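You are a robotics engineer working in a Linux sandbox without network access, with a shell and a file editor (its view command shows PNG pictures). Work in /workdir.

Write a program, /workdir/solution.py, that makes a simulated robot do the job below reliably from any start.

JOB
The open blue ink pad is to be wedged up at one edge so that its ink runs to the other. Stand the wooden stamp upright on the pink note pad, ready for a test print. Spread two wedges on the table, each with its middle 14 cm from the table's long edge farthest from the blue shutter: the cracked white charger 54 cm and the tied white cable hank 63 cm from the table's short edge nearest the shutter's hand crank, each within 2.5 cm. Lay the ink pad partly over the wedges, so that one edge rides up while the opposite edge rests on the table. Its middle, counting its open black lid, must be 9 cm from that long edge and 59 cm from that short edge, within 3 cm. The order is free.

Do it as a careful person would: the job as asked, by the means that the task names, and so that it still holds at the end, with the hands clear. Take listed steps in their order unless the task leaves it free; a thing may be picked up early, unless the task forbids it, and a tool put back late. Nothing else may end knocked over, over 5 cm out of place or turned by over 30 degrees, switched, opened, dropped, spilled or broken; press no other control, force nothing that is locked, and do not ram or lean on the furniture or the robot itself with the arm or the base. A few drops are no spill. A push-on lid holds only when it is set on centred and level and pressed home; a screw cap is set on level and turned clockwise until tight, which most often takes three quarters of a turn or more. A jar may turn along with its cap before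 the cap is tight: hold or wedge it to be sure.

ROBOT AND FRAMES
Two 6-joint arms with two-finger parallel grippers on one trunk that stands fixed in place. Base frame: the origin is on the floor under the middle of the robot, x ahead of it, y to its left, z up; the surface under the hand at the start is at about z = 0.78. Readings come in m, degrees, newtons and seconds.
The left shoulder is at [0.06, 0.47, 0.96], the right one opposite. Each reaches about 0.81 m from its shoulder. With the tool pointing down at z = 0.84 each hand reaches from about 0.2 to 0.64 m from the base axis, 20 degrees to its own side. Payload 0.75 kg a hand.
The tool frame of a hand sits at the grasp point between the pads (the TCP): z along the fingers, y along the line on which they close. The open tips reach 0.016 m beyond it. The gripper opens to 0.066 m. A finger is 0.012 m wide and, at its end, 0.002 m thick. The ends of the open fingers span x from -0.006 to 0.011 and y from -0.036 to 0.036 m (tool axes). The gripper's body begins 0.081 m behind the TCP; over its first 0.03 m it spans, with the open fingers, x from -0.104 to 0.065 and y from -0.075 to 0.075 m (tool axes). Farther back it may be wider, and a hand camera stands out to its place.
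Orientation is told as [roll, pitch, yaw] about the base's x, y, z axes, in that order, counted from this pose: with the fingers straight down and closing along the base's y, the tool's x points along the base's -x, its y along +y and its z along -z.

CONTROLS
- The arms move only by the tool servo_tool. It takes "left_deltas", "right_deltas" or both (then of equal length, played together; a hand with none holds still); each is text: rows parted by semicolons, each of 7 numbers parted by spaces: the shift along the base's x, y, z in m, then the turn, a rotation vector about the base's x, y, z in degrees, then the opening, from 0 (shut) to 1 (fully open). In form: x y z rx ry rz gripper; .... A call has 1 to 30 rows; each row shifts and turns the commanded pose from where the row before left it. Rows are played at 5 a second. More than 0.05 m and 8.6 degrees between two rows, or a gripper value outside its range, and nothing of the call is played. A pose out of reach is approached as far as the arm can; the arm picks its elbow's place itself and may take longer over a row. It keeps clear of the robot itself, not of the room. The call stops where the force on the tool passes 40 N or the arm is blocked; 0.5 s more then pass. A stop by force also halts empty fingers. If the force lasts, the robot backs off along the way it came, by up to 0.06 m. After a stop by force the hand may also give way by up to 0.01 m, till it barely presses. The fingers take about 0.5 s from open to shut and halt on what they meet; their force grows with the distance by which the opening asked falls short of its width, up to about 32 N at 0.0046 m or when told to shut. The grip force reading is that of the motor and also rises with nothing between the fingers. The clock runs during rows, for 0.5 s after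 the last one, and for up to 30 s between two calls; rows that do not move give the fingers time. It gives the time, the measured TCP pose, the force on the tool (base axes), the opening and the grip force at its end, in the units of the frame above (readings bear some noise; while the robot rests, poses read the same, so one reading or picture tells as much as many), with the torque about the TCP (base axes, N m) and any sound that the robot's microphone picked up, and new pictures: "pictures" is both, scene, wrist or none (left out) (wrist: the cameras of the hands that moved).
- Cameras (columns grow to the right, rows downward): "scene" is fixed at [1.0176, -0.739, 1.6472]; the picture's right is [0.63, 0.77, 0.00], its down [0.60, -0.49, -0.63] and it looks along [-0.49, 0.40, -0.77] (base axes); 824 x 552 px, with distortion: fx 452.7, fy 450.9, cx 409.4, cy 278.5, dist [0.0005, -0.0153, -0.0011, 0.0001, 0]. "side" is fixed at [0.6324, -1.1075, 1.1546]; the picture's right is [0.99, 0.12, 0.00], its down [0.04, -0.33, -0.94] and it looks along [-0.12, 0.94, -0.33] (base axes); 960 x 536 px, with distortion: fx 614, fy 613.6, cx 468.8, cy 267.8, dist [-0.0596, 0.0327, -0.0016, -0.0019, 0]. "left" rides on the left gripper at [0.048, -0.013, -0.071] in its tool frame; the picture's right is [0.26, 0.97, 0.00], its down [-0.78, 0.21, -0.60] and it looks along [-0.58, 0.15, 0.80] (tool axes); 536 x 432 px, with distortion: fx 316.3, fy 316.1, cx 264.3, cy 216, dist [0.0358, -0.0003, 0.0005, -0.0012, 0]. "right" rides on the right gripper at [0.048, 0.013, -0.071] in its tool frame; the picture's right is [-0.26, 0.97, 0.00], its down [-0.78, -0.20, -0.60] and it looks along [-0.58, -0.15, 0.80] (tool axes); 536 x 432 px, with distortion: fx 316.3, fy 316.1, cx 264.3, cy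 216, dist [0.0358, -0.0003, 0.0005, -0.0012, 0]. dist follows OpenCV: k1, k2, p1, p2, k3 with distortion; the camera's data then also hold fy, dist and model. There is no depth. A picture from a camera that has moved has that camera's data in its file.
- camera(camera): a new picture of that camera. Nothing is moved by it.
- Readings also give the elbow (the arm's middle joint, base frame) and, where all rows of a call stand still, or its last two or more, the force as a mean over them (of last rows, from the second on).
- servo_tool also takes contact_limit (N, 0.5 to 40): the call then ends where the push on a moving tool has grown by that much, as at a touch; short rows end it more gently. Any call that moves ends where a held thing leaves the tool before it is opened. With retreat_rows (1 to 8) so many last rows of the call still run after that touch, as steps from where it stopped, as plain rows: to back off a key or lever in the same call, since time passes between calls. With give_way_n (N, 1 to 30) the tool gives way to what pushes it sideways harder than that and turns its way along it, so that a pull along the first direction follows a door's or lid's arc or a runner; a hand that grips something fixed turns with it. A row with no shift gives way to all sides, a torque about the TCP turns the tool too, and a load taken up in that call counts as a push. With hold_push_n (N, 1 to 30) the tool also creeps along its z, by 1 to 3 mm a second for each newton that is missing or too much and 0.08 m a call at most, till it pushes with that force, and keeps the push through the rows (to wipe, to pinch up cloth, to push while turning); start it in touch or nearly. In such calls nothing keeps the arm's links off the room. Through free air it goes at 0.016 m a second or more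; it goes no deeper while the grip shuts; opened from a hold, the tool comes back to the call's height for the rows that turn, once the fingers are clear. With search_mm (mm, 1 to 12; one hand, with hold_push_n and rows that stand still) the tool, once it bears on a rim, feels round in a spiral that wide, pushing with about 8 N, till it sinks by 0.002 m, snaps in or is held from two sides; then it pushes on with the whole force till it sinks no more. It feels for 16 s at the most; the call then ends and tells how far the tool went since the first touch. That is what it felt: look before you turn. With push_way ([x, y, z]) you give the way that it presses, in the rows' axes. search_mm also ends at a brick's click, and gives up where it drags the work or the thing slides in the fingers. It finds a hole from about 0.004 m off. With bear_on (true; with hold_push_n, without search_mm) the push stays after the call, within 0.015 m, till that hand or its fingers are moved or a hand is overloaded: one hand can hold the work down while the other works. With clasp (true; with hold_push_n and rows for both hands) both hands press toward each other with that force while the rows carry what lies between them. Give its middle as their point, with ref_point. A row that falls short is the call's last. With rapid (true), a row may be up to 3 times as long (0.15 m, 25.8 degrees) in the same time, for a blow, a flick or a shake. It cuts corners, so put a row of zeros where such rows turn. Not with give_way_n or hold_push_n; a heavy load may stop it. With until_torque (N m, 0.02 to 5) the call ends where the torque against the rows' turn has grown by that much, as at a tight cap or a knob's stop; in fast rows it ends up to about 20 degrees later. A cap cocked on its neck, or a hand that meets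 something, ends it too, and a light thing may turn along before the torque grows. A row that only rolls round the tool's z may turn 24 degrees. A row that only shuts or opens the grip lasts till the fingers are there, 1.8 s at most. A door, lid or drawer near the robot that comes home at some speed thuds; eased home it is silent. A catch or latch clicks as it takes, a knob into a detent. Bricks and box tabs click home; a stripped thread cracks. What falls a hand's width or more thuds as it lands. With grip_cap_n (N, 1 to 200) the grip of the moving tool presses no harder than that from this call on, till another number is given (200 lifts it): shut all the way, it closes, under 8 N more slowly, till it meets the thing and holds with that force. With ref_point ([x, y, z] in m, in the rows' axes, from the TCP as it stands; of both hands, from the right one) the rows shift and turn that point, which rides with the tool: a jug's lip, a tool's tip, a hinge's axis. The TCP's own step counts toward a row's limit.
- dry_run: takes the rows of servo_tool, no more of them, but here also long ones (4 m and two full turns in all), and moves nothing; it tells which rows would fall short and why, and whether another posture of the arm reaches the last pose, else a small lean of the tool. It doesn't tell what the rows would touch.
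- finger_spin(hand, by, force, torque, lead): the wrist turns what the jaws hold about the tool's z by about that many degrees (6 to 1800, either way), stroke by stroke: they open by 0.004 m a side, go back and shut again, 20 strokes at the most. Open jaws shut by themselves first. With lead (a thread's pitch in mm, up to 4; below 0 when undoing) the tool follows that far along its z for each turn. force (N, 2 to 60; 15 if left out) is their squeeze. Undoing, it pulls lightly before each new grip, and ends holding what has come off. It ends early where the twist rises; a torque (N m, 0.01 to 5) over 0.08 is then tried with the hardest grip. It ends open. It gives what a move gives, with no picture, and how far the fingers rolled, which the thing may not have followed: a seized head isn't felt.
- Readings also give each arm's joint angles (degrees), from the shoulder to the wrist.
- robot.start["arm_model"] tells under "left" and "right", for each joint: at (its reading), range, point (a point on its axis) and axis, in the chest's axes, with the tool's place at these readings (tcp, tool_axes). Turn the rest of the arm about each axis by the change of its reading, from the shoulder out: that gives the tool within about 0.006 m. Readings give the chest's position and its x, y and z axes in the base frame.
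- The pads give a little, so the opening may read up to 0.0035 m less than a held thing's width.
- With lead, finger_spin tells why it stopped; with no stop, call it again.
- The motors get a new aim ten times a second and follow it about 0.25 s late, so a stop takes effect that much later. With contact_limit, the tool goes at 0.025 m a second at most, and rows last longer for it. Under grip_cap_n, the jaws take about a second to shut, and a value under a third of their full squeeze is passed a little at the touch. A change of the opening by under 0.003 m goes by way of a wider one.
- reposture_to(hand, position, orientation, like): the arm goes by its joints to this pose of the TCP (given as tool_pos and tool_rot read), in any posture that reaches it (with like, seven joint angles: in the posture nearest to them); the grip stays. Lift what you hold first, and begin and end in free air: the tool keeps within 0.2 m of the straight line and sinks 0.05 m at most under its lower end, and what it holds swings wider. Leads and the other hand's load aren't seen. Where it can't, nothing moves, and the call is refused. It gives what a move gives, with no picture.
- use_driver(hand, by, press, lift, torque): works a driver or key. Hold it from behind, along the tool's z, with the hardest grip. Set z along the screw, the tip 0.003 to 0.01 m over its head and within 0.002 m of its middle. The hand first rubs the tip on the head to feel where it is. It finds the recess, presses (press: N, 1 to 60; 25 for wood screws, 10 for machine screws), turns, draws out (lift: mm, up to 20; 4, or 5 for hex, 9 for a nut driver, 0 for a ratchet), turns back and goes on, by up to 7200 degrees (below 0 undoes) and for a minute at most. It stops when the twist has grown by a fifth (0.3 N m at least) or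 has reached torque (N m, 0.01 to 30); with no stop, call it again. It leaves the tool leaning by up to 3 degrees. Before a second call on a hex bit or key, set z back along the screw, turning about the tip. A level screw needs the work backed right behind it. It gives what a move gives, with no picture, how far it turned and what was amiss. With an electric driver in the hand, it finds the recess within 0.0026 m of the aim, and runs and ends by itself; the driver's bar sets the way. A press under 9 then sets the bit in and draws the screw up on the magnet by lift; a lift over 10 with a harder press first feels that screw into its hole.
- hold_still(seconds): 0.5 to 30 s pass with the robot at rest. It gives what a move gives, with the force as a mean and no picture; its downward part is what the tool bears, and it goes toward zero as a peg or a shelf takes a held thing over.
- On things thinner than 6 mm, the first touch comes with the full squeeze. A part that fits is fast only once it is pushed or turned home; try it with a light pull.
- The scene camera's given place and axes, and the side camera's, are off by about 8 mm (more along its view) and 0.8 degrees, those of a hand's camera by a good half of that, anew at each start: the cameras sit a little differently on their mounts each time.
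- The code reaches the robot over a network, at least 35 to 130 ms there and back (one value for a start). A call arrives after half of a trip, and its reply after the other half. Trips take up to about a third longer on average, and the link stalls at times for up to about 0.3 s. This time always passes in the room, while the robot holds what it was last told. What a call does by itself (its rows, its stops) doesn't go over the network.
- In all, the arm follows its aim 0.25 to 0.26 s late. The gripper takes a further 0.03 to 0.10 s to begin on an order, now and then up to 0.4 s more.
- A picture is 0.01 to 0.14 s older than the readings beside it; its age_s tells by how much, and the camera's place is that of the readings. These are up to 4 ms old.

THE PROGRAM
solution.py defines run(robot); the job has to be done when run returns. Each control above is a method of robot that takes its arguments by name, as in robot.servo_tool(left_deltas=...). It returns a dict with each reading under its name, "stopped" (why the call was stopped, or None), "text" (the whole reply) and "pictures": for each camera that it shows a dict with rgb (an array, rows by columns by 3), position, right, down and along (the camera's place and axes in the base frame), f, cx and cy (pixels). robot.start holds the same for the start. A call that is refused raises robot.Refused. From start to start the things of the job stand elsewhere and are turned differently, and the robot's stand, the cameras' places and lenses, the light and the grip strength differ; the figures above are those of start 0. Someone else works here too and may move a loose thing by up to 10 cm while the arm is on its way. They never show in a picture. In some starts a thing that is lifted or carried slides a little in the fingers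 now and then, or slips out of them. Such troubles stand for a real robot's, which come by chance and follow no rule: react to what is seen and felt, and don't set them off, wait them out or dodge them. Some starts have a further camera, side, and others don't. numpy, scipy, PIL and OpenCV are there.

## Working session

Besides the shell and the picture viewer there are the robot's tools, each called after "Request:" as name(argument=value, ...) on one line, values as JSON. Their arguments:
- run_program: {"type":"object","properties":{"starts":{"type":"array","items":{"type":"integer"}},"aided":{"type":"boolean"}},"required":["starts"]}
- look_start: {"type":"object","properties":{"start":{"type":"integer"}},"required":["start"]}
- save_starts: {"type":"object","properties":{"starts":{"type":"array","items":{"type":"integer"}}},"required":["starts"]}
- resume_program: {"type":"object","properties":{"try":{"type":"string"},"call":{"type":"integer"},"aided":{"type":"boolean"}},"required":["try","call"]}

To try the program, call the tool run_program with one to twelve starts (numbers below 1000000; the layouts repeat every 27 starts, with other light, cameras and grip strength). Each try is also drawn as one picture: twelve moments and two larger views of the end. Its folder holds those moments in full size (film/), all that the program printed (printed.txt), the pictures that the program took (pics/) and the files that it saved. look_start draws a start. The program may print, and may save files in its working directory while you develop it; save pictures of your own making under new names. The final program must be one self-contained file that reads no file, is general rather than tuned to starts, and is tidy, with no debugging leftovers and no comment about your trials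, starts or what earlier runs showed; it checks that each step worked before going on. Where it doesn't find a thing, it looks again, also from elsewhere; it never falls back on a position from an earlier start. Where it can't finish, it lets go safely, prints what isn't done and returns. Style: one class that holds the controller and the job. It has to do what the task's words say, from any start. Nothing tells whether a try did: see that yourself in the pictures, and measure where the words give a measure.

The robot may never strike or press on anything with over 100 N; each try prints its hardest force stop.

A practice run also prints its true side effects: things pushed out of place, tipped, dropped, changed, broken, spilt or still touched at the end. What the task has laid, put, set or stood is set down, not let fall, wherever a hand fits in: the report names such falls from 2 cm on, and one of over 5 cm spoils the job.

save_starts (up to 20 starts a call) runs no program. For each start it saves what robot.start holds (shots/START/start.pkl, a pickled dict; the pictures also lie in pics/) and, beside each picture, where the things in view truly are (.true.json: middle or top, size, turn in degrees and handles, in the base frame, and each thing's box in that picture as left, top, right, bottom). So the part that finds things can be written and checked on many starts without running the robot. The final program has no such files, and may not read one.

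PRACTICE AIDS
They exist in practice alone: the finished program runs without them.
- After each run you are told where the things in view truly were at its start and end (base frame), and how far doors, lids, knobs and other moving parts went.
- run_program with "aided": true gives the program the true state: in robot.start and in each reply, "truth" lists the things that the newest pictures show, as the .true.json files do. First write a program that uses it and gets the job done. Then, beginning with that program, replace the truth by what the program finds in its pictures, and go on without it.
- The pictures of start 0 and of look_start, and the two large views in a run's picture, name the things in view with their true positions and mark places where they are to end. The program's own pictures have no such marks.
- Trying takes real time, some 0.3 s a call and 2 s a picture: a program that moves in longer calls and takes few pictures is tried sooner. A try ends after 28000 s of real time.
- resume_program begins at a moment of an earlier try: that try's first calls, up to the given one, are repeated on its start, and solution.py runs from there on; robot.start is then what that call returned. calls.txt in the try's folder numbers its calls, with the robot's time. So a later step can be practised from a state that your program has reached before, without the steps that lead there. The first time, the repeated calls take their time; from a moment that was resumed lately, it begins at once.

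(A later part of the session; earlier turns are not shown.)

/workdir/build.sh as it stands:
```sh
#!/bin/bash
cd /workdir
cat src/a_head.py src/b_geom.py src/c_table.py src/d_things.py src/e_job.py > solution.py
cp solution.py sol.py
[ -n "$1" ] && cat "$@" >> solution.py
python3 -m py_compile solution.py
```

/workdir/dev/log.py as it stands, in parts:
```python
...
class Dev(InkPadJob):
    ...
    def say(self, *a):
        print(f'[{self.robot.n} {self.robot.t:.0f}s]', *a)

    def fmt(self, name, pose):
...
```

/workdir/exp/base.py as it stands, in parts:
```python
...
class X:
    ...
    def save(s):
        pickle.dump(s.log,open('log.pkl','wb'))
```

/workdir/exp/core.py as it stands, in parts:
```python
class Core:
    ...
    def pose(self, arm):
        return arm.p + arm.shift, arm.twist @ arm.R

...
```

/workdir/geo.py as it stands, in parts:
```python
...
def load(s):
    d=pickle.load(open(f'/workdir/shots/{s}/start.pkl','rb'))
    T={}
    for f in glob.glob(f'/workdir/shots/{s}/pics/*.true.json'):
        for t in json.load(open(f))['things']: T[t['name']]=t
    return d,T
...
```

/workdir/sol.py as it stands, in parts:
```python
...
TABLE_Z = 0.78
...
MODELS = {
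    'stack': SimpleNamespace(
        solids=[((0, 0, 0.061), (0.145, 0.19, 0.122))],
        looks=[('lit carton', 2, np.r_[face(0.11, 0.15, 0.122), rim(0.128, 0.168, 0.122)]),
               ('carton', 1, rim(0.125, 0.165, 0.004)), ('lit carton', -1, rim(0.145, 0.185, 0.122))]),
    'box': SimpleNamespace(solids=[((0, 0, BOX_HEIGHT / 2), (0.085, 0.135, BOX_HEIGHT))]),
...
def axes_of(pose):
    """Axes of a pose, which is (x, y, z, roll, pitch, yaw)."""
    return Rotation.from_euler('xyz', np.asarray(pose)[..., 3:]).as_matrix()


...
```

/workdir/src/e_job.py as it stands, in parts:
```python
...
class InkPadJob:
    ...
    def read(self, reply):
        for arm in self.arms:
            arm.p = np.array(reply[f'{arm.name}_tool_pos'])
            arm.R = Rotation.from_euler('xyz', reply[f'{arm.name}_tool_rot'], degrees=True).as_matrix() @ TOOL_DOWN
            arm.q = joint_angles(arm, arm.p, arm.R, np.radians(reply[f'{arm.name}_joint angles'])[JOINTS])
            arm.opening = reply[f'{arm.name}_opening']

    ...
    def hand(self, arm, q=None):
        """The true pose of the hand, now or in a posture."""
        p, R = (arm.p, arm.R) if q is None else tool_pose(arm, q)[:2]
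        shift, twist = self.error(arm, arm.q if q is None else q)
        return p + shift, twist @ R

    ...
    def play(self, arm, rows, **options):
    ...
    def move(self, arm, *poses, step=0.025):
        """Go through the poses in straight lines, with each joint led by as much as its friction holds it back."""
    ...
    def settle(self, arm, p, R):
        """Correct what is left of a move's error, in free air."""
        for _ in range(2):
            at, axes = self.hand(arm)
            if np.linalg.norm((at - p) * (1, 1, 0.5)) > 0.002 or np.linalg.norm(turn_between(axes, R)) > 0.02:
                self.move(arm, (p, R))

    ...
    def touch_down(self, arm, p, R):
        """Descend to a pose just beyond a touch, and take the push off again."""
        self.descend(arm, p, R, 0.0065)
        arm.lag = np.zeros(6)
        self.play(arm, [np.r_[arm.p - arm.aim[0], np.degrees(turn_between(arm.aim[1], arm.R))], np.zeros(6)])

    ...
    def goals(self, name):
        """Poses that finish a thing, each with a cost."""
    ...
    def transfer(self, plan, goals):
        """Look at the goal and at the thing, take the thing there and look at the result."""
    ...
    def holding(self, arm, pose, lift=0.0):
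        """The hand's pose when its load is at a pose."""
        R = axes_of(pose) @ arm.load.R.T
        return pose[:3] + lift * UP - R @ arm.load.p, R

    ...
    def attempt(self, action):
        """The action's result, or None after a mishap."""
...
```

```bash
cd /workdir && sed -n 331,640p src/e_job.py
```

```text
    def pad_lead(self, wedge, pose, yaw=PAD_YAW):
        """How far ahead of its target the pad's middle must lie, at this yaw, to bear on a wedge at a pose."""
        crest = MODELS[wedge].crest @ axes_of(pose).T + pose[:3]
        ahead = (crest[:, :2] - TARGETS['pad']) @ (np.cos(yaw), np.sin(yaw))
        return ahead.min() - SPANS[wedge] + 0.055 * np.cos(PAD_TILT) - 0.008 * np.sin(PAD_TILT)

    def pad_goal(self):
        """The pad's pose with its foot on the table and its underside on both wedges as they lie."""
        options = []
        for yaw in PAD_YAW + np.linspace(-0.2, 0.2, 41):
            leads = [self.pad_lead(wedge, self.poses[wedge], yaw) for wedge in SPANS]
            options.append((np.ptp(leads) + 0.01 * abs(yaw - PAD_YAW), (yaw, np.mean(leads))))
        yaw, lead = min(options, key=first)[1]
        offset = yawed(yaw) @ (lead + 0.008 * np.sin(PAD_TILT), 0.004, 0.055 * np.sin(PAD_TILT))
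        return np.r_[np.r_[TARGETS['pad'], TABLE_Z] + offset, 0, -PAD_TILT, yaw]

    def is_done(self, name):
        if any(needed not in self.poses for needed in (name, *SUPPORTS[name])):
            return False
        pose, slack = self.poses[name], 0.002 * self.tries[name]
        if name == 'stamp':
            return pose[3] < 0.5 and self.on_notes(pose, within=0.014)
        miss = np.linalg.norm((pose[:3] + axes_of(pose) @ (0, 0, 0.008))[:2] - TARGETS[name])
        if name != 'pad':
            return miss < 0.019 and (abs(self.pad_lead(name, pose)) < 0.004 + slack or self.is_done('pad'))
        goal = self.pad_goal()
        offset, axes = (pose - goal)[:3] @ yawed(goal[5]), yawed(goal[5]).T @ axes_of(pose)
        square = abs(offset[0]) < 0.007 + slack and abs(axes[1, 0]) < 0.2
        tilted = -0.45 < axes[0, 2] < -0.17 and abs(axes[1, 2]) < 0.06 + 10 * slack
        return miss < 0.022 and square and tilted and bodies(name, pose)[0][:, 2].min() < TABLE_Z + 0.005

    def goals(self, name):
        """Poses that finish a thing, each with a cost."""
        if name == 'stamp':
            angles = np.arange(16) * np.pi / 8
            return [(0.3 * np.sin(2 * angle) ** 2, self.poses['notes'] + (0, 0, 0.01, 0, 0, angle)) for angle in angles]
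        if name == 'pad':
            goal = self.pad_goal()
            return [(0.0, goal), (1.0, np.r_[goal[:4], -goal[4], goal[5] + np.pi])]
        charger, goals = name == 'charger', []
        for square, skew in product(np.arange(0, 6, np.pi / 2 if charger else np.pi), (0, 0.2, -0.2, 0.4, -0.4)):
            pose = np.r_[TARGETS[name], TABLE_Z, 0, 0, PAD_YAW + square + skew]
            ahead = -self.pad_lead(name, pose)
            inward = max(0.0, np.sin(square + skew) if charger else -8 * skew)
            if abs(ahead) < 0.013:
                pose[:3] += yawed(PAD_YAW) @ (ahead, 0, 0)
                goals.append((4 * skew ** 2 + (ahead / 0.025) ** 2 + 0.3 * inward, pose))
        return goals

    def rest_stops(self, name):
        """Poses in which a thing can wait where both hands reach it."""
        zone = [(np.r_[TARGETS['pad'] + (0.02, 0), TABLE_Z], np.eye(3), np.array([0.1, 0.1, 0.1]))]
        stops = []
        for place in grid((-0.31, -0.35), (-0.08, 0.4), 0.05, TABLE_Z).reshape(-1, 3):
            far = [np.linalg.norm(place[:2] + self.centre[:2] - arm.points[1][:2]) for arm in self.arms]
            for yaw in (0.0, np.pi) if name == 'pad' else np.arange(8) * np.pi / 4:
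                pose = np.r_[place, 0, 0, yaw]
                points = np.concatenate(bodies(name, pose))
                if np.linalg.norm(place[:2] - self.poses[name][:2]) > 0.04 and gap(points, self.obstacles(name)) > 0.025:
                    if name in ('charger', 'hank') or gap(points, zone) > 0:
                        stops.append((10 * (np.linalg.norm(place[:2] - TARGETS['pad']) if name == 'pad' else max(far)), pose))
        return sorted(stops, key=first)[:80]

    # ------------------------------------------------------------ planning a grasp

    def grasps(self, name):
        """Costs, places and axes of the hand around a thing, and the skews by which shutting it turns the thing."""
        model, pose = MODELS[name], self.poses[name]
        axes, grasps = axes_of(pose), []
        if name == 'pad':
            for (cost, point, heading), flip in product(model.lid_walls, (0, np.pi)):
                R = axes @ yawed(heading + flip) @ TOOL_DOWN
                grasps.append((cost, pose[:3] + axes @ point - R @ TIP, R, 0.0))
            return grasps
        sides, rolls = [(0.0, 0.0, 0.003)], (0, 0.13, -0.13, 0.26, -0.26)
        if name == 'charger':
            sides.append((1.5, np.pi / 2, 0.013))
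        if name == 'stamp':
            sides = [(0.0, heading, 0.003) for heading in (np.arange(6) * np.pi / 6 if pose[3] < 0.5 else [np.pi / 2])]
            rolls = (0,)
        point, tips = pose[:3] + axes @ model.grip, np.concatenate(fingers(model.opening)) - TIP
        for (cost, heading, floor), flip, pitch, roll, skew in product(sides, (0, np.pi), np.linspace(-0.8, 0.8, 15),
                                                                       rolls, model.skews):
            R = yawed(pose[5] + heading + flip + skew) @ turn((roll, 0, 0)) @ turn((0, pitch, 0)) @ TOOL_DOWN
            depth = min(0.022, (point[2] + (tips @ R[2]).min() - TABLE_Z - floor) / -R[2, 2])
            cost += (pitch / 0.8) ** 2 + (roll / 0.26) ** 2 + (0.5 + 2 * abs(skew) / max(model.skews) if skew else 0)
            if depth > 0 or (heading and depth > -0.006):
                grasps.append((cost, point + depth * R[:, 2] - R @ TIP, R, skew))
        return grasps

    def stretch_cost(self, arm, p, R):
        shift, twist = self.error(arm, arm.postures[-1] if arm.postures else arm.q)
        stretch = np.linalg.norm(p - shift - HAND_LENGTH * R[..., 2] @ twist - arm.points[1], axis=-1)
        return np.where(stretch < REACH, 0.8 * ((stretch - 0.56).clip(0) / 0.035) ** 2, np.inf)

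    def pose_cost(self, arm, name, p, R, obstacles):
        """The cost of a hand's pose for its lack of room and for its posture."""
        backs = (0.012 if name == 'pad' else 0.0, 0.025, 0.05)
        room = min(hand_gap(p - back * R[:, 2], R, MODELS[name].opening, obstacles) for back in backs)
        if room < 0.004:
            return np.inf
        q = self.posture(arm, p, R)
        at, axes = self.hand(arm, q)
        if np.linalg.norm(at - p) > 0.003 or np.linalg.norm(turn_between(axes, R)) > 0.02 or q[4] < 0.3 \
                or (q < arm.limits[:, 0] + 0.12).any() or (q > arm.limits[:, 1] - 0.12).any():
            return np.inf
        return (max(0, 0.02 - room) / 0.014) ** 2 + 0.5 * (q[5] / np.pi) ** 2 + 0.2 * q[3] ** 2 + 4 * max(0, 0.5 - q[4]) ** 2

    def plan(self, name, goals, arms):
        """The cheapest way to take a thing to one of the goals, or None."""
        start, obstacles = self.poses[name], self.obstacles(name)
        beside = self.obstacles(name, *SUPPORTS[name])
        goals = [(cost, goal) for cost, goal in goals if gap(np.concatenate(bodies(name, goal)), beside) > 0.005]
        if not goals:
            return None
        costs, places, turns, skews = map(np.array, zip(*self.grasps(name)))
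        held, ends = np.array([twisted(name, start, skew) for skew in skews]), np.array([goal for _, goal in goals])
        changes = axes_of(ends)[:, None] @ axes_of(held).transpose(0, 2, 1)
        ends, end_turns = (changes @ (places - held[:, :3])[..., None])[..., 0] + ends[:, None, :3], changes @ turns
        awkward = 0.5 * (np.arccos(-end_turns[..., 2, 2].clip(-1, 1)) / 0.8) ** 2
        if name == 'pad':
            awkward += 60 * (ends[..., 2].max() - ends[..., 2])
        best = None
        for arm in arms:
            totals = costs + self.stretch_cost(arm, places, turns) + self.stretch_cost(arm, ends, end_turns) + awkward
            totals += np.array([[cost] for cost, _ in goals])
            picks, tried = {}, 0
            for i, j in zip(*np.unravel_index(np.argsort(totals, axis=None), totals.shape)):
                if totals[i, j] >= (best.cost if best else np.inf) or tried > 200:
                    break
                if j not in picks:
                    picks[j] = self.pose_cost(arm, name, places[j], turns[j], obstacles)
                cost = totals[i, j] + picks[j]
                if cost < (best.cost if best else np.inf):
                    cost, tried = cost + self.pose_cost(arm, name, ends[i, j], end_turns[i, j], obstacles), tried + 1
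                if cost < (best.cost if best else np.inf):
                    best = SimpleNamespace(cost=cost, name=name, arm=arm, pick=(places[j], turns[j], skews[j]),
                                           goal=goals[i][1])
        return best

    # ------------------------------------------------------------ moving a thing

    def transfer(self, plan, goals):
        """Look at the goal and at the thing, take the thing there and look at the result."""
        arm, name = plan.arm, plan.name
        self.tries[name] += 1
        view = self.view_from_above(arm, plan.goal)
        for support in SUPPORTS[name] if goals == self.goals else ():
            if not self.inspect(view, support, trust=0.02):
                raise RuntimeError(f'the {support} is not where it was')
        if not self.look_at(arm, name):
            raise RuntimeError(f'the {name} is not where it was')
        plan = self.plan(name, goals(name), [arm])
        if not plan:
            raise RuntimeError(f'the {arm.name} hand cannot move the {name} from where it is')
        self.pick(arm, name, *plan.pick)
        self.put(arm, name, self.carry(arm, name, plan.goal))
        self.look_at(arm, name)

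    def pick(self, arm, name, p, R, skew):
        model, planned = MODELS[name], self.poses[name]
        self.travel(arm, p - 0.065 * R[:, 2] + 0.015 * R[:, 0], R)
        if not self.inspect(self.hand_view(arm), name, trust=min(0.1 * self.tries[name], 0.4)):
            raise RuntimeError(f'the {name} is not where it was')
        pose = self.poses[name]
        change = axes_of(pose) @ axes_of(planned).T
        if self.shift(name, planned, pose) > 0.012 or np.linalg.norm(turn_between(np.eye(3), change)) > 0.25:
            raise RuntimeError(f'the {name} has moved')
        p, R = pose[:3] + change @ (p - planned[:3]), change @ R
        self.grip(arm, model.opening)
        near = p - (0.02 if name == 'pad' else 0.035) * R[:, 2]
        self.move(arm, (near, R), step=0.012)
        self.settle(arm, near, R)
        if name == 'pad':
            self.touch_down(arm, p + 0.004 * R[:, 2], R)
        else:
            self.descend(arm, p, R, 0.004)
        self.grip(arm, 0.0)
        if not 0.4 * model.width < arm.opening < model.width + 0.012:
            raise RuntimeError(f'the fingers missed the {name}')
        (at, axes), pose = self.hand(arm), twisted(name, pose, skew)
        pose[:2] += axes[:2, 1] * (axes[:, 1] @ (at + axes @ TIP - p - R @ TIP))
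        points = np.concatenate(bodies(name, pose))
        arm.load = SimpleNamespace(name=name, points=(points - at) @ axes, p=(pose[:3] - at) @ axes,
                                   R=axes.T @ axes_of(pose))
        self.move(arm, (at + 0.02 * UP, axes), step=0.006)
        self.check_hold(arm)

    def check_hold(self, arm):
        if arm.opening < 0.4 * MODELS[arm.load.name].width:
            raise RuntimeError(f'the {arm.load.name} has left the fingers')

    def holding(self, arm, pose, lift=0.0):
        """The hand's pose when its load is at a pose."""
        R = axes_of(pose) @ arm.load.R.T
        return pose[:3] + lift * UP - R @ arm.load.p, R

    def carry(self, arm, name, goal):
        """Bring the load over its goal and return that; where the notes have moved, the goal moves with them."""
        for _ in range(4):
            level = np.r_[goal[:3], goal[3:5] * (name != 'pad'), goal[5]]
            self.travel(arm, *self.holding(arm, level, 0.035 if name == 'pad' else 0.018))
            view = self.hand_view(arm)
            self.check_hold(arm)
            if name != 'stamp' or not self.on_notes(goal):
                break
            notes, found = self.poses['notes'], self.inspect(view, 'notes', trust=0.1)
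            if found and self.on_notes(goal, within=0.012):
                self.poses['notes'] = notes
                break
            obstacles = self.obstacles(name)
            options = [(cost + self.pose_cost(arm, name, *self.holding(arm, pose), obstacles), pose)
                       for cost, pose in (self.goals(name) if found else ())]
            goal = min(options + [(100, self.poses[name])], key=first)[1]
        return goal

    def put(self, arm, name, goal):
        self.move(arm, self.holding(arm, goal, 0.012), step=0.008)
        self.settle(arm, *self.holding(arm, goal, 0.012))
        self.touch_down(arm, *self.holding(arm, goal, -0.003))
        self.poses[name] = goal.copy()
        self.let_go(arm, 0.012 if name == 'pad' else MODELS[name].opening)

    def let_go(self, arm, opening):
        arm.load = None
        self.grip(arm, opening)
        p, R = self.hand(arm)
        self.move(arm, (p - 0.05 * R[:, 2], R), step=0.01)

    def recover(self):
        """After a mishap: set down what is still held, and get the fingers clear."""
        for arm in self.arms:
            if arm.q[4] < 0:
                self.unwind(arm)
            p, R = self.hand(arm)
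            if arm.load and arm.opening > 0.4 * MODELS[arm.load.name].width:
                points = arm.load.points @ R.T + p
                obstacles, drop = self.obstacles(arm.load.name), 0.0
                while gap(points - drop * UP, obstacles) > 0.001 and points[:, 2].min() - drop > TABLE_Z:
                    drop += 0.001
                self.move(arm, (p - drop * UP, R), step=0.005)
            if arm.order < FULL_OPENING or p[2] < TABLE_Z + 0.1:
                self.let_go(arm, min(FULL_OPENING, arm.opening + 0.015))

    # ------------------------------------------------------------ the job

    def undone(self):
        return [name for name in ('charger', 'hank', 'stamp', 'pad') if not self.is_done(name)]

    def step(self):
        """Move one thing on: to its goal or, where none can go there, to a rest stop. Tells whether one could move."""
        undone = self.undone()
        wedged = 'charger' not in undone and 'hank' not in undone
        ready = [name for name in undone if name in self.poses and (wedged or name != 'pad')
                 and (name != 'stamp' or 'notes' in self.poses)]
        plans = [plan for plan in (self.plan(name, self.goals(name), self.arms) for name in ready) if plan]
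        plans = [plan for plan in plans if plan.name != 'pad'] or plans
        if plans:
            self.transfer(next((plan for plan in plans if plan.cost < 3.5), plans[0]), self.goals)
            return True
        in_the_way = ['pad'] if 'pad' in self.poses and not wedged \
            and np.linalg.norm(self.poses['pad'][:2] - TARGETS['pad']) < 0.12 else []
        for name in in_the_way + ready:
            plan = self.plan(name, self.rest_stops(name), self.arms)
            if plan:
                self.transfer(plan, self.rest_stops)
                return True
        return False

    def attempt(self, action):
        """The action's result, or None after a mishap."""
        try:
            self.recover()
            return action()
        except (RuntimeError, self.robot.Refused) as mishap:
            print(f'Looking again, because {mishap}.')
            return None

    def advance(self):
        """Check everything and move one thing on; tells whether there is nothing more to do."""
        if not self.scene:
            self.clear_away()
            self.map_table()
        self.survey()
        return not self.undone() or not self.step()

    def run(self):
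        any(self.attempt(self.advance) for _ in range(24))
        any(self.attempt(self.clear_away) for _ in range(3))
        print(f'Not done: {", ".join(self.undone())}.' if self.undone() else 'The job is done.')


def run(robot):
    InkPadJob(robot).run()
```

```bash
cd /workdir && cat dev/log.py dev/phases.py dev/flip.py; cat runs/019_start18/log.txt | cut -c1-220 | tail -120
```

```text
# ======== DEV
import pickle, time as _time
_NAMES = {'pad': ('ink pad', 0), 'notes': ('sticky notes', 0), 'stamp': ('rubber stamp', 0),
          'charger': ('cracked wall charger', -90), 'hank': ('tied cable hank', 90)}


_LOG = []
_print = print


def print(*a):
    _LOG.append(' '.join(map(str, a)))


class Spy:
    def __init__(self, robot):
        self._r, self.start, self.Refused = robot, robot.start, robot.Refused
        self.truth, self.n, self.last, self.t = {}, 0, robot.start, 0.0
        self.note(robot.start)

    def note(self, reply):
        self.last = reply
        self.t = reply.get('time_s', self.t)
        for t in reply.get('truth') or []:
            self.truth[t['name']] = t

    def __getattr__(self, name):
        def call(**kw):
            reply = getattr(self._r, name)(**kw)
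            self.n += 1
            self.note(reply)
            if reply.get('stopped'):
                print(f'  [{self.n}] STOP', reply['stopped'])
            for line in reply.get('text', '').split('\n'):
                if 'sound' in line or 'thud' in line:
                    print(f'  [{self.n}]', line[:150])
            return reply
        return call


_locate = locate
_LIKE = [0]
VERBOSE = False


def locate(view, *a):
    r = _locate(view, *a)
    _LIKE[0] = view.memo.get('likeness', 0) * (1 if r else -1)
    return r


class Dev(InkPadJob):
    records = []

    def say(self, *a):
        print(f'[{self.robot.n} {self.robot.t:.0f}s]', *a)

    def fmt(self, name, pose):
        if pose is None:
            return 'None'
        mid = pose[:3] + axes_of(pose) @ (0, 0, {'pad': .008, 'notes': .005, 'stamp': .039, 'charger': .013, 'hank': .008}.get(name, 0))
        s = '%.0f %.0f %.0f r%.0f p%.0f y%.0f' % (*(1000 * (mid - TABLE_Z * UP)), *np.degrees(pose[3:5]), (np.degrees(pose[5]) + 180) % 360 - 180)
        t = self.robot.truth.get(_NAMES.get(name, ('', 0))[0])
        if t and 'packing table' in self.robot.truth:
            c = np.array(t['centre']) - np.r_[self.robot.truth['packing table']['top'][:2], 0]
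            s += ' | err %.0f %.0f %.0f y%.0f tilt%s' % (*(1000 * (mid - c)), (np.degrees(pose[5]) - t['yaw'] - _NAMES[name][1] + 180) % 360 - 180, t['tilt'])
        return s

    def spot(self, view, name, hiders, near=None, rests=None, trust=0.0):
        known = self.poses.get(name)
        pose = super().spot(view, name, hiders, near, rests, trust)
        hand = view.rgb.shape[1] < 700
        if hand or pose is None or (known is not None and self.shift(name, known, pose) > 0.008):
            v = blanked(view, [body for other in hiders if other in self.poses and other not in (name, 'notes') and (name, other) != ('pad', 'box') for body in bodies(other, self.poses[other])])
            at = pose if pose is not None else known
            fits = [likeness(v, name, at[None], hidden=h)[0] for h in (0, UNSEEN)] if at is not None else [0, 0]
            self.say('  spot', 'hand' if hand else 'scene', name, '%.2f/%.2f' % tuple(fits), self.fmt(name, pose), 'loc %.2f' % _LIKE[0] if hand else '')
        return pose

    def hand_view(self, arm, *a, **k):
        _LIKE[0] = 0
        view = super().hand_view(arm, *a, **k)
        self.records.append(dict(n=self.robot.n, arm=arm.name, R=view.R, C=view.C, rgb=view.rgb.astype(np.uint8), f=view.f, c=view.c, dist=view.dist,
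                                 hand=self.hand(arm), opening=arm.opening, poses={k: v.copy() for k, v in self.poses.items()}, truth=dict(self.robot.truth),
                                 like=_LIKE[0], q=arm.q, read=(arm.p, arm.R), load=arm.load and vars(arm.load)))
        return view

    def score(self):
        self.robot.camera(camera='scene')
        T = self.robot.truth
        if 'packing table' not in T:
            return
        at = {k: np.array(T[n]['centre']) - np.r_[T['packing table']['top'][:2], TABLE_Z] for k, (n, _) in _NAMES.items() if n in T}
        out = ['%s %.0f,%.0f z%.0f t%s y%.0f' % (k, *(1000 * (at[k][:2] - (TARGETS[k] if k in TARGETS else at['notes'][:2]))), 1000 * at[k][2], T[_NAMES[k][0]]['tilt'], T[_NAMES[k][0]]['yaw'] + _NAMES[k][1])
               for k in ('charger', 'hank', 'stamp', 'pad') if k in at]
        print('SCORE', ' | '.join(out))

    def survey(self):
        first = not self.poses
        super().survey()
        self.say('survey', '; '.join(f'{n} {self.fmt(n, self.poses.get(n))}' for n in _NAMES if first or n in self.undone()), 'undone', self.undone())

    def move(self, arm, *poses, **k):
        super().move(arm, *poses, **k)
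        p, R = self.hand(arm)
        e, a = 1000 * (p - poses[-1][0]), np.degrees(turn_between(poses[-1][1], R))
        if VERBOSE or np.linalg.norm(e) > 14 or np.linalg.norm(a) > 4:
            self.say('    move', arm.name, np.round(1000 * poses[-1][0]), 'err', np.round(e), np.round(a, 1), 'q', np.round(np.degrees(arm.q)),
                     'want', np.round(np.degrees(self.posture(arm, *poses[-1]))), 'F', self.robot.last.get(arm.name + '_ft_force'), 'o %.4f' % arm.opening)

    def descend(self, arm, p, R, within):
        n, before = self.robot.n, self.hand(arm)[0] - p
        super().descend(arm, p, R, within)
        at, axes = self.hand(arm)
        self.say('  descend', arm.load.name if arm.load else 'empty', 'x%d' % (self.robot.n - n), 'from', np.round(1000 * before), 'err', np.round(1000 * (at - p)), np.round(np.degrees(turn_between(R, axes)), 1), 'F', self.robot.last.get(arm.name + '_ft_force'))

    def pick(self, arm, name, p, R, skew):
        self.say('pick', name, arm.name, 'skew %.0f' % np.degrees(skew), 'lean %.0f roll %.0f' % (np.degrees(np.arccos(min(1, -R[2, 2]))), np.degrees(np.arcsin(R[2, 1]))), np.round(np.degrees(self.posture(arm, p, R))))
        super().pick(arm, name, p, R, skew)
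        self.say('  held %.4f' % arm.opening)

    def put(self, arm, name, goal):
        self.say('put', name, self.fmt(name, goal).split('|')[0])
        super().put(arm, name, goal)

    def let_go(self, arm, opening):
        self.say('  let go from %.4f' % arm.opening, 'F', self.robot.last.get(arm.name + '_ft_force'))
        super().let_go(arm, opening)


def run(robot):
    job = Dev(Spy(robot))
    t = _time.process_time()
    try:
        job.run()
    finally:
        print('cpu %.0f s, robot %.0f s, calls %d' % (_time.process_time() - t, job.robot.t, job.robot.n))
        job.score()
        open('log.txt', 'w').write('\n'.join(_LOG) + '\n')
        _print('\n'.join(line[:150] for line in _LOG if line[0] not in '[ ' or 'STOP' in line or 'thud' in line)[-900:])
        pickle.dump(dict(records=job.records, centre=job.centre, scene=job.scene and (job.scene.R, job.scene.C), map=job.map), open('records.pkl', 'wb'))


class Dev(Dev):
    def where(self, arm, label, pose):
        self.play(arm, [np.zeros(6)], pictures='wrist')
        t = self.robot.truth['ink pad']
        c = np.array(t['centre']) - np.r_[self.robot.truth['packing table']['top'][:2], 0]
        d = 1000 * (c - pose[:3] - axes_of(pose) @ (0, 0, 0.008))
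        self.say('  PH %-8s %3.0f %3.0f %3.0f yaw %3.0f tilt %d foot %.0f top %.0f' % (label, *d, t['yaw'] - np.degrees(pose[5]), t['tilt'], *(1000 * (np.array(t['foot_top_z']) - TABLE_Z))))

    def held(self, arm):
        p, R = self.hand(arm)
        return np.r_[p + R @ arm.load.p, Rotation.from_matrix(R @ arm.load.R).as_euler('xyz')]

    def put(self, arm, name, goal):
        if name != 'pad':
            return super().put(arm, name, goal)
        self.say('put', name, self.fmt(name, goal).split('|')[0])
        self.move(arm, self.holding(arm, goal, 0.012), step=0.008)
        self.settle(arm, *self.holding(arm, goal, 0.012))
        self.where(arm, 'in hand', self.held(arm))
        self.touch_down(arm, *self.holding(arm, goal, -0.003))
        self.where(arm, 'down', goal)
        self.poses[name] = goal.copy()
        arm.load = None
        self.grip(arm, 0.012)
        self.where(arm, 'open', goal)
        self.let_go(arm, 0.012)
        self.where(arm, 'away', goal)

    def run(self):
        super().run()
        for _ in range(2):
            self.attempt(lambda: self.transfer(self.plan('pad', self.goals('pad'), self.arms), self.goals))


_run = run


def run(robot):
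    if abs(robot.start['right_tool_pos'][0]) >= 0:
        job = InkPadJob(robot)
        arm = job.arms[1]
        p, R, _ = tool_pose(arm, np.radians([30, 0, 90, 165, -60, 160]))
        r = robot.reposture_to(hand='right', position=p.tolist(), orientation=Rotation.from_matrix(R @ TOOL_DOWN).as_euler('xyz', degrees=True).tolist(), like=[30, 0, 0, 90, 165, -60, 160])
        print('flipped', r['right_joint angles'])
        robot.start.update({k: v for k, v in r.items() if k.startswith('right_')})
    _run(robot)
[4 7s] survey pad -182 307 69 r0 p0 y1 | err -2 -1 -0 y1 tilt0; notes -229 -285 5 r0 p0 y151 | err -1 -3 -0 y179 tilt0; stamp -76 -301 39 r0 p0 y-121 | err -1 0 -0 y3 tilt0; charger 21 -103 13 r0 p0 y129 | err -1 -1 -0 y
[8 27s]   spot hand charger 0.91/0.91 20 -104 13 r0 p0 y127 | err -2 -2 -0 y-1 tilt0 loc 0.93
[8 27s] pick charger right skew 0 lean 26 roll 0 [ 25.  60.  43.  11.  53. -17.]
[10 32s]   spot hand charger 0.90/0.91 20 -103 13 r0 p0 y126 | err -2 -1 -0 y-2 tilt0 loc 0.86
[14 40s]   descend empty x1 from [-14. -10.  31.] err [-0. -0. -1.] [-0.  -0.  -0.2] F [-27.9, -12.4, 1.8]
[16 43s]   held 0.0516
[18 48s] put charger -240 70 13 r0 p0 y-174 
[23 55s]   descend charger x2 from [ 0.  0. 15.] err [3. 2. 6.] [ 0.6 -0.5 -0.6] F [12.7, 10.8, 13.2]
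[24 56s]   let go from 0.0516 F [-0.5, -1.7, 2.2]
[28 64s]   spot hand charger 0.96/0.96 -236 72 13 r0 p0 y-170 | err -2 -1 -0 y-0 tilt0 loc 0.93
[30 70s] survey pad -182 307 69 r0 p0 y1 | err -2 -1 -0 y1 tilt0; stamp -76 -301 39 r0 p0 y-121 | err -1 0 -0 y3 tilt0; hank -120 128 8 r0 p0 y-180 | err -1 -3 -0 y-180 tilt0 undone ['hank', 'stamp', 'pad']
[34 86s]   spot hand hank 0.77/0.77 -118 129 8 r0 p0 y-180 | err 1 -2 -0 y-180 tilt0 loc 0.93
[34 86s] pick hank left skew 0 lean 10 roll 7 [  41.   52.   58.    2.   60. -141.]
[36 94s]   spot hand hank 0.72/0.76 -120 129 8 r0 p0 y179 | err -1 -2 -0 y179 tilt0 loc 0.95
[41 104s]   descend empty x2 from [-5.  4. 34.] err [-2.  0.  0.] [-0.2  0.5 -0.2] F [-20.0, 17.7, 0.8]
[43 107s]   held 0.0179
[45 112s] put hank -249 -21 8 r0 p0 y-174 
[49 117s]   descend hank x1 from [ 1. -1. 10.] err [-0.  2.  1.] [ 0.2  0.2 -0.2] F [5.0, -11.4, 5.0]
[50 118s]   let go from 0.0179 F [15.8, -30.5, 1.0]
[54 128s]     move left [-318.   59.  919.] err [ 2. -6. 10.] [ 4.2 -0.7  0.3] q [64. 42. 52. -5. 89.  5.] want [63. 37. 61. -2. 80.  3.] F [12.1, -23.4, 1.4] o 0.0660
[55 129s]   spot hand hank 0.74/0.74 -249 -19 8 r0 p0 y-173 | err -1 -2 -0 y-179 tilt0 loc 0.89
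[56 135s]     move left [-407.  381. 1020.] err [-0.  1. 16.] [-0.6 -1.  -0. ] q [ 42. -29. 122.  -2.  84.  17.] want [ 42. -27. 124.  -2.  82.  17.] F [7.7, -9.6, 4.5] o 0.0660
[57 135s] survey pad -182 307 69 r0 p0 y1 | err -2 -1 -0 y1 tilt0; stamp -76 -301 39 r0 p0 y-121 | err -1 0 -0 y3 tilt0 undone ['stamp', 'pad']
[59 144s]   spot hand notes 1.00/1.00 -229 -283 5 r0 p0 y152 | err -1 -1 -0 y180 tilt0 loc 0.90
[61 149s]   spot hand stamp 0.95/0.95 -75 -304 39 r0 p0 y-130 | err -0 -3 -0 y-6 tilt0 loc 0.95
[61 149s] pick stamp right skew 0 lean 0 roll 0 [12. 40. 73.  4. 68. -9.]
[63 154s]   spot hand stamp 0.96/0.98 -76 -303 39 r0 p0 y-125 | err -1 -2 -0 y-1 tilt0 loc 0.96
[66 160s]   descend empty x1 from [-1. -1. 33.] err [-0. -0.  2.] [0.1 0.  0. ] F [4.5, 1.3, 4.9]
[68 164s]   held 0.0268
[70 168s]   spot hand notes 0.35/0.74 -229 -284 5 r0 p0 y153 | err -1 -2 -0 y-179 tilt0 loc 0.83
[70 168s] put stamp -229 -283 49 r0 p0 y-118 
[73 172s]   descend stamp x1 from [-1.  0. 15.] err [ 1. -1.  3.] [ 0.1 -0.5  0. ] F [3.1, 2.6, 15.3]
[74 173s]   let go from 0.0268 F [-2.5, 1.4, -1.1]
[79 182s]   spot hand stamp 0.90/0.90 -227 -286 49 r0 p0 y57 | err -1 -2 -0 y175 tilt0 loc 0.93
[81 186s] survey pad -182 307 69 r0 p0 y1 | err -2 -1 -0 y1 tilt0 undone ['pad']
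[83 196s]   spot hand charger 0.72/0.84 -236 73 13 r0 p0 y-171 | err -2 -0 -0 y-1 tilt0 loc 0.89
[83 196s]   spot hand hank 0.67/0.67 -249 -19 8 r0 p0 y-173 | err -1 -2 -0 y-179 tilt0 loc 0.89
[85 202s]   spot hand pad 0.98/0.99 -181 308 69 r0 p0 y0 | err -1 -0 -0 y0 tilt0 loc 0.94
[85 202s] pick pad left skew 0 lean 0 roll 0 [ 25.  32.  83.  -3.  64. -65.]
[87 210s]   spot hand pad 0.54/0.81 -182 307 69 r0 p0 y2 | err -2 -1 -0 y2 tilt0 loc 0.91
[90 217s]   descend empty x1 from [ 0. -2. 24.] err [1. 2. 4.] [-0.1 -0.3 -0.1] F [3.6, -1.6, 10.3]
[93 221s]   held 0.0019
[95 227s] put pad -288 24 23 r0 p-16 y5 
[98 232s]   PH in hand    1  -1  -1 yaw   0 tilt 18 foot 7 top 57
[100 235s]   descend pad x2 from [-1.  1. 13.] err [ 0. -1.  3.] [-0.6 -0.5 -0.1] F [-6.7, 14.7, 1.3]
[102 237s]   PH down       1  -3  -0 yaw   0 tilt 16 foot 0 top 47
[104 239s]   PH open      -5  -3  -1 yaw  -1 tilt 13 foot 1 top 44
[104 239s]   let go from 0.0121 F [8.1, -15.4, -0.1]
[106 242s]   PH away      -5  -3  -1 yaw   0 tilt 15 foot 0 top 44
[109 247s]   spot hand pad 0.76/0.87 -294 22 23 r-0 p-15 y5 | err -1 1 1 y-0 tilt15 loc 0.92
[110 254s]     move left [-407.  381. 1020.] err [-2. -1. 17.] [-0.8 -1.4 -0.3] q [ 43. -29. 122.  -3.  84.  18.] want [ 42. -27. 124.  -2.  82.  17.] F [7.4, -9.5, 5.5] o 0.0661
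[111 254s]   spot scene hank 0.19/0.57 -257 -20 8 r0 p0 y-173 | err -9 -3 -0 y-179 tilt0 
[111 254s] survey  undone []
The job is done.
[113 264s]   spot hand charger 0.44/0.73 -236 73 13 r0 p0 y-173 | err -2 0 -0 y-3 tilt0 loc 0.90
[113 264s]   spot hand hank 0.08/0.63 -247 -32 8 r0 p0 y-163 | err 1 -15 -0 y-169 tilt0 loc 0.90
[115 268s]   spot hand pad 0.71/0.86 -294 21 23 r0 p-15 y5 | err -1 -0 1 y0 tilt15 loc 0.89
[115 268s] pick pad right skew 0 lean 15 roll -15 [ 58.  46.  64. -10.  63. -32.]
[117 274s]   spot hand pad 0.30/0.72 -295 18 23 r0 p-15 y6 | err -2 -3 1 y1 tilt15 loc 0.89
[122 283s]   descend empty x1 from [-6. -2. 21.] err [1. 0. 3.] [ 0.  -0.4 -0.2] F [-12.3, -17.2, 6.4]
[125 286s]     move right [-246.   49.  848.] err [ -1.  -4. -15.] [-1.8  0.4 -0. ] q [ 58.  45.  65. -10.  63. -33.] want [ 58.  44.  65. -10.  63. -33.] F [-1.2, -1.3, -9.2] o 0.0021
[125 286s]   held 0.0021
  [126] STOP stopped in row 7 (right hand): the held thing left the tool; the commanded pose is now the measured one
Looking again, because the right arm stopped: stopped in row 7 (right hand): the held thing left the tool; the commanded pose is now the measured one.
[126 289s]   let go from 0.0000 F [-15.3, -20.6, -3.4]
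[131 298s]   spot hand charger 0.52/0.77 -234 74 13 r0 p0 y-171 | err -2 -1 -0 y-1 tilt0 loc 0.91
[131 298s]   spot hand hank 0.10/0.64 -251 -38 8 r0 p0 y-160 | err -9 -25 -0 y-166 tilt0 loc 0.91
[133 302s]   spot hand pad 0.70/0.86 -292 19 22 r0 p-15 y9 | err -1 -0 1 y0 tilt14 loc 0.89
[133 302s] pick pad right skew 0 lean 15 roll -15 [ 58.  46.  65.  -9.  61. -36.]
[135 308s]   spot hand pad 0.30/0.72 -293 17 22 r0 p-15 y8 | err -2 -2 1 y-1 tilt14 loc 0.88
[140 317s]   descend empty x1 from [-6. -2. 22.] err [-1. -1.  3.] [ 0.1 -0.4 -0.6] F [-7.4, -9.7, 8.9]
[143 321s]   held 0.0034
  [144] STOP stopped in row 2 (right hand): the held thing left the tool; the commanded pose is now the measured one
Looking again, because the right arm stopped: stopped in row 2 (right hand): the held thing left the tool; the commanded pose is now the measured one.
cpu 77 s, robot 322 s, calls 144
SCORE charger 12,7 z13 t0 y-170 | hank 1,8 z8 t0 y4 | stamp 2,-2 z49 t0 y-118 | pad -4,-4 z19 t10 y8
```

```bash
cd /workdir && ls runs/019_start18 runs/019_start18/pics runs/019_start18/film | head -80; sed -n 115,146p runs/019_start18/calls.txt | cut -c1-200; grep -n "pick pad\|PH\|held\|move " runs/019_start5/log.txt | cut -c1-200
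```

```text
runs/019_start18:
calls.txt
film
film.png
log.txt
pics
printed.txt
records.pkl
solution.py

runs/019_start18/film:
00_0s.png
01_19s.png
02_38s.png
03_63s.png
04_85s.png
05_111s.png
06_135s.png
07_162s.png
08_202s.png
09_254s.png
10_283s.png
11_322s.png

runs/019_start18/pics:
000_left.json
000_left.png
000_right.json
000_right.png
000_scene.json
000_scene.png
000_side.json
000_side.png
004_scene.json
004_scene.png
005_scene.json
005_scene.png
008_right.json
008_right.png
011_right.json
011_right.png
014_right.json
014_right.png
024_right.json
024_right.png
037_right.json
037_right.png
040_scene.json
040_scene.png
043_left.json
043_left.png
046_left.json
046_left.png
049_left.json
049_left.png
061_left.json
061_left.png
073_left.json
073_left.png
076_scene.json
076_scene.png
079_right.json
079_right.png
081_right.json
081_right.png
084_right.json
084_right.png
092_right.json
092_right.png
103_right.json
103_right.png
105_scene.json
105_scene.png
107_left.json
107_left.png
110_left.json
110_left.png
112_left.json
112_left.png
122_left.json
115 267.9 s servo_tool
116 273.3 s servo_tool
117 274.1 s servo_tool
118 276.7 s servo_tool
119 278.3 s servo_tool
120 279.3 s servo_tool
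121 280.4 s servo_tool
122 282.6 s servo_tool
123 283.6 s servo_tool
124 285.0 s servo_tool
125 286.5 s servo_tool
126 288.9 s servo_tool
127 290.3 s servo_tool
128 292.1 s servo_tool
129 294.1 s servo_tool
130 296.9 s servo_tool
131 297.6 s servo_tool
132 301.0 s servo_tool
133 301.8 s servo_tool
134 307.5 s servo_tool
135 308.3 s servo_tool
136 310.8 s servo_tool
137 312.4 s servo_tool
138 313.5 s servo_tool
139 314.5 s servo_tool
140 316.8 s servo_tool
141 317.8 s servo_tool
142 319.2 s servo_tool
143 320.6 s servo_tool
144 321.8 s servo_tool
145 321.9 s camera
6:[14 44s]   held 0.0472
10:[23 74s]     move right [-348.  -69.  936.] err [1. 2. 9.] [-3.4  3.8  0.7] q [58. 42. 48.  4. 94.  1.] want [58. 36. 60.  3. 83.  2.] F [7.5, 12.1, -3.3] o 0.0660
12:[25 81s]     move right [-450. -383. 1020.] err [ 1.  1. 16.] [ 0.8 -1.7 -0. ] q [ 38. -28. 121.   2.  84.  14.] want [ 38. -27. 123.   3.  82.  14.] F [9.3, 8.7, 2.8] o 0.0660
14:[27 91s]     move right [-320.  -87.  910.] err [ -3.  -2. -15.] [-0.7  0.8  0. ] q [55. 38. 64.  3. 78.  2.] want [55. 37. 63.  3. 79.  2.] F [5.7, 7.2, 3.7] o 0.0660
19:[38 114s]   held 0.0174
24:[50 140s]     move right [-450. -383. 1020.] err [-1.  2. 18.] [ 0.2 -1.5  0.1] q [ 39. -28. 121.   2.  85.  15.] want [ 38. -27. 123.   3.  82.  14.] F [8.6, 8.2, 3.3] o 0.0659
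31:[62 171s]   held 0.0265
37:[73 195s]     move right [-450. -383. 1020.] err [ 1. -1. 14.] [ 0.5 -1.2 -0.3] q [ 38. -28. 122.   2.  84.  14.] want [ 38. -27. 123.   3.  82.  14.] F [7.6, 7.6, 2.5] o 0.0657
42:[78 212s] pick pad left skew 0 lean 0 roll 0 [ 12.  37.  73.   0.  71. -76.]
45:[86 230s]   held 0.0021
47:[91 241s]   PH in hand    1  -1  -1 yaw   0 tilt 17 foot 10 top 60
49:[95 246s]   PH down      -0  -0  -0 yaw   0 tilt 16 foot 0 top 47
50:[97 248s]   PH open      -4  -0  -0 yaw   1 tilt 15 foot 0 top 45
52:[99 251s]   PH away      -4  -0  -0 yaw   1 tilt 15 foot 0 top 45
60:[108 278s] pick pad left skew 0 lean 15 roll 15 [ 49.  38.  80. -15.  56. -24.]
63:[117 296s]   held 0.0020
65:[122 304s]   PH in hand    1  -3  -1 yaw  -1 tilt 19 foot 8 top 60
67:[125 308s]   PH down       0  -2   3 yaw   0 tilt 19 foot 0 top 51
68:[127 311s]   PH open      -4  -3  -1 yaw   2 tilt 14 foot 0 top 44
70:[129 314s]   PH away      -4  -3  -1 yaw   2 tilt 14 foot 0 top 44
75:[136 328s] pick pad left skew 0 lean 14 roll 14 [ 49.  38.  79. -14.  57. -24.]
78:[145 346s]   held 0.0019
80:[150 354s]   PH in hand    1  -3   0 yaw   0 tilt 18 foot 9 top 58
82:[154 360s]   PH down      -2  -2  -1 yaw   0 tilt 16 foot 0 top 45
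83:[156 362s]   PH open      -1  -3  -0 yaw   0 tilt 13 foot 0 top 46
85:[158 365s]   PH away      -1  -3  -0 yaw   0 tilt 13 foot 0 top 46
```

View /workdir/runs/019_start18/film/10_283s.png

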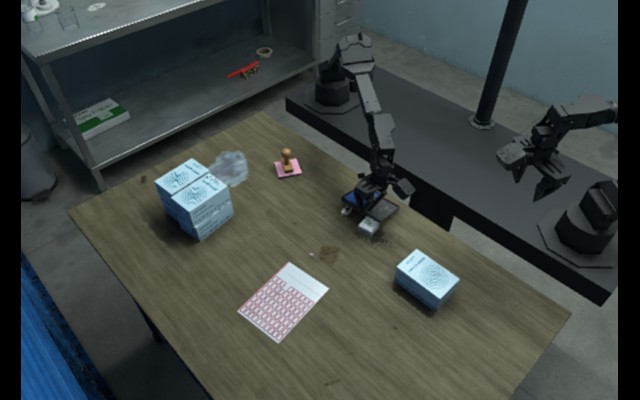

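```bash
cd /workdir && ls runs/019_start18/pics/*.png | tail -12; sed -n 125,127p runs/019_start18/calls.txt
```

```text
runs/019_start18/pics/129_left.png
runs/019_start18/pics/132_left.png
runs/019_start18/pics/134_left.png
runs/019_start18/pics/137_left.png
runs/019_start18/pics/140_scene.png
runs/019_start18/pics/142_right.png
runs/019_start18/pics/144_right.png
runs/019_start18/pics/147_right.png
runs/019_start18/pics/162_right.png
runs/019_start18/pics/165_right.png
runs/019_start18/pics/167_right.png
runs/019_start18/pics/178_scene.png
125 286.5 s servo_tool
126 288.9 s servo_tool
127 290.3 s servo_tool
```

```bash
cd /workdir && python3 -c "
from PIL import Image
ims=[Image.open(f'runs/019_start18/pics/{n}.png').convert('RGB') for n in ('144_right','147_right','165_right','167_right')]
W=Image.new('RGB',(536*2,432*2))
for i,m in enumerate(ims): W.paste(m,(536*(i%2),432*(i//2)))
W.save('/tmp/m.png')"
```

```text
(no output)
```

View /tmp/m.png

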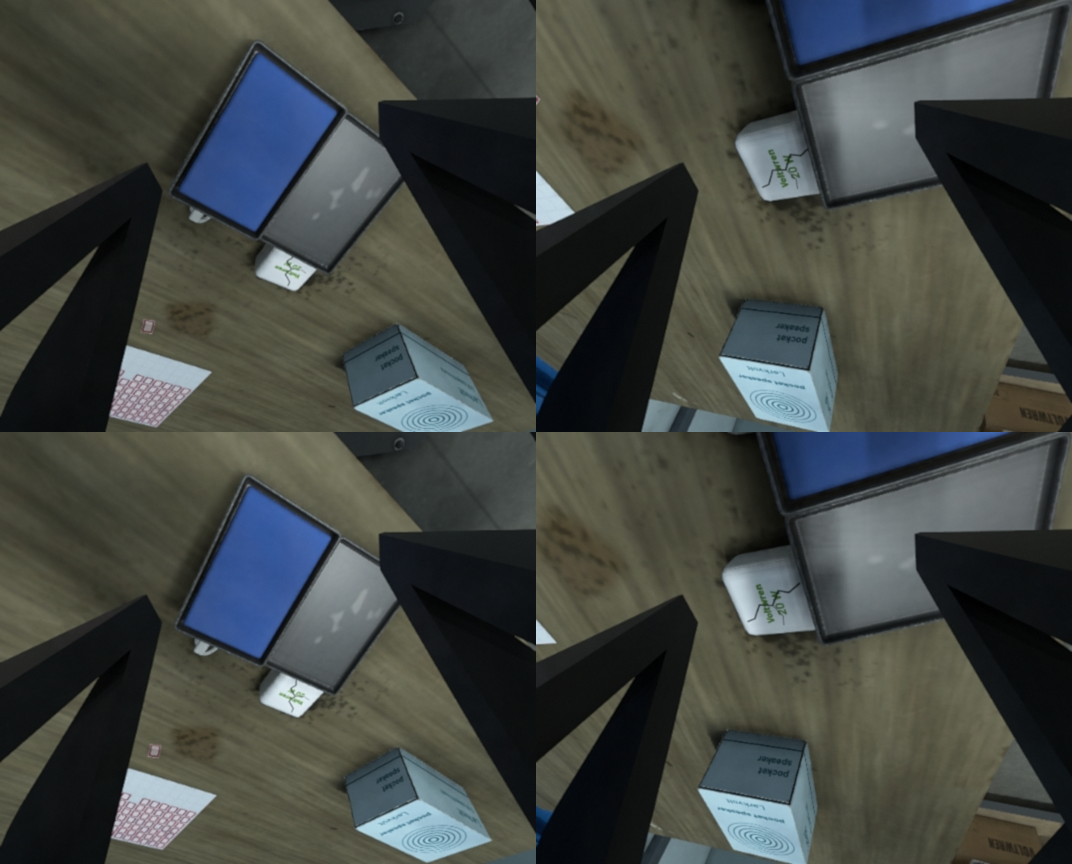

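```bash
cd /workdir && python3 - <<'E'
import re
s=open('src/e_job.py').read()
s=s.replace("""        self.poses[name] = goal.copy()
        self.let_go(arm, 0.012 if name == 'pad' else MODELS[name].opening)

    def let_go(self, arm, opening):
        arm.load = None
        self.grip(arm, opening)
        p, R = self.hand(arm)
        self.move(arm, (p - 0.05 * R[:, 2], R), step=0.01)
""","""        self.poses[name] = goal.copy()
        if name == 'pad':
            self.let_go(arm, 0.0055, 0.005)
        self.let_go(arm, 0.016 if name == 'pad' else MODELS[name].opening)

    def let_go(self, arm, opening, back=0.05):
        arm.load = None
        self.grip(arm, opening)
        p, R = self.hand(arm)
        self.move(arm, (p - back * R[:, 2], R), step=back / 5)
""")
open('src/e_job.py','w').write(s)
s=open('dev/log.py').read()
s=s.replace("def let_go(self, arm, opening):","def let_go(self, arm, opening, *a):").replace("super().let_go(arm, opening)","super().let_go(arm, opening, *a)")
open('dev/log.py','w').write(s)
E
cat > dev/phases.py <<'E'


class Dev(Dev):
    def where(self, arm, label, pose):
        self.play(arm, [np.zeros(6)], pictures='wrist')
        t = self.robot.truth['ink pad']
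        c = np.array(t['centre']) - np.r_[self.robot.truth['packing table']['top'][:2], 0]
        d = 1000 * (c - pose[:3] - axes_of(pose) @ (0, 0, 0.008))
        self.say('  PH %-8s %3.0f %3.0f %3.0f yaw %3.0f tilt %d foot %.0f top %.0f' % (label, *d, t['yaw'] - np.degrees(pose[5]), t['tilt'], *(1000 * (np.array(t['foot_top_z']) - TABLE_Z))), 'hand', np.round(1000 * self.hand(arm)[0], 1), 'o %.4f' % arm.opening)

    def held(self, arm):
        p, R = self.hand(arm)
        return np.r_[p + R @ arm.load.p, Rotation.from_matrix(R @ arm.load.R).as_euler('xyz')]

    picking = None

    def pick(self, arm, name, *a):
        self.picking = name
        try:
            super().pick(arm, name, *a)
        finally:
            self.picking = None
        if name == 'pad':
            self.where(arm, 'lifted', self.held(arm))

    def grip(self, arm, opening):
        if self.picking == 'pad' and opening == 0:
            self.where(arm, 'touch', self.poses['pad'])
        super().grip(arm, opening)
        if self.picking == 'pad' and opening == 0:
            self.where(arm, 'shut', self.poses['pad'])

    def put(self, arm, name, goal):
        if name != 'pad':
            return super().put(arm, name, goal)
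        self.say('put', name, self.fmt(name, goal).split('|')[0])
        self.move(arm, self.holding(arm, goal, 0.012), step=0.008)
        self.settle(arm, *self.holding(arm, goal, 0.012))
        self.where(arm, 'in hand', self.held(arm))
        self.touch_down(arm, *self.holding(arm, goal, -0.003))
        self.where(arm, 'down', goal)
        self.poses[name] = goal.copy()
        self.let_go(arm, 0.0055, 0.005)
        self.where(arm, 'eased', goal)
        self.let_go(arm, 0.016)
        self.where(arm, 'away', goal)

    def run(self):
        super().run()
        for arm in self.arms[::-1]:
            plan = self.plan('pad', self.goals('pad'), [arm])
            if plan:
                self.attempt(lambda: self.transfer(plan, self.goals))
                super().run()
E
./build.sh dev/log.py dev/phases.py
```

```text
(no output)
```

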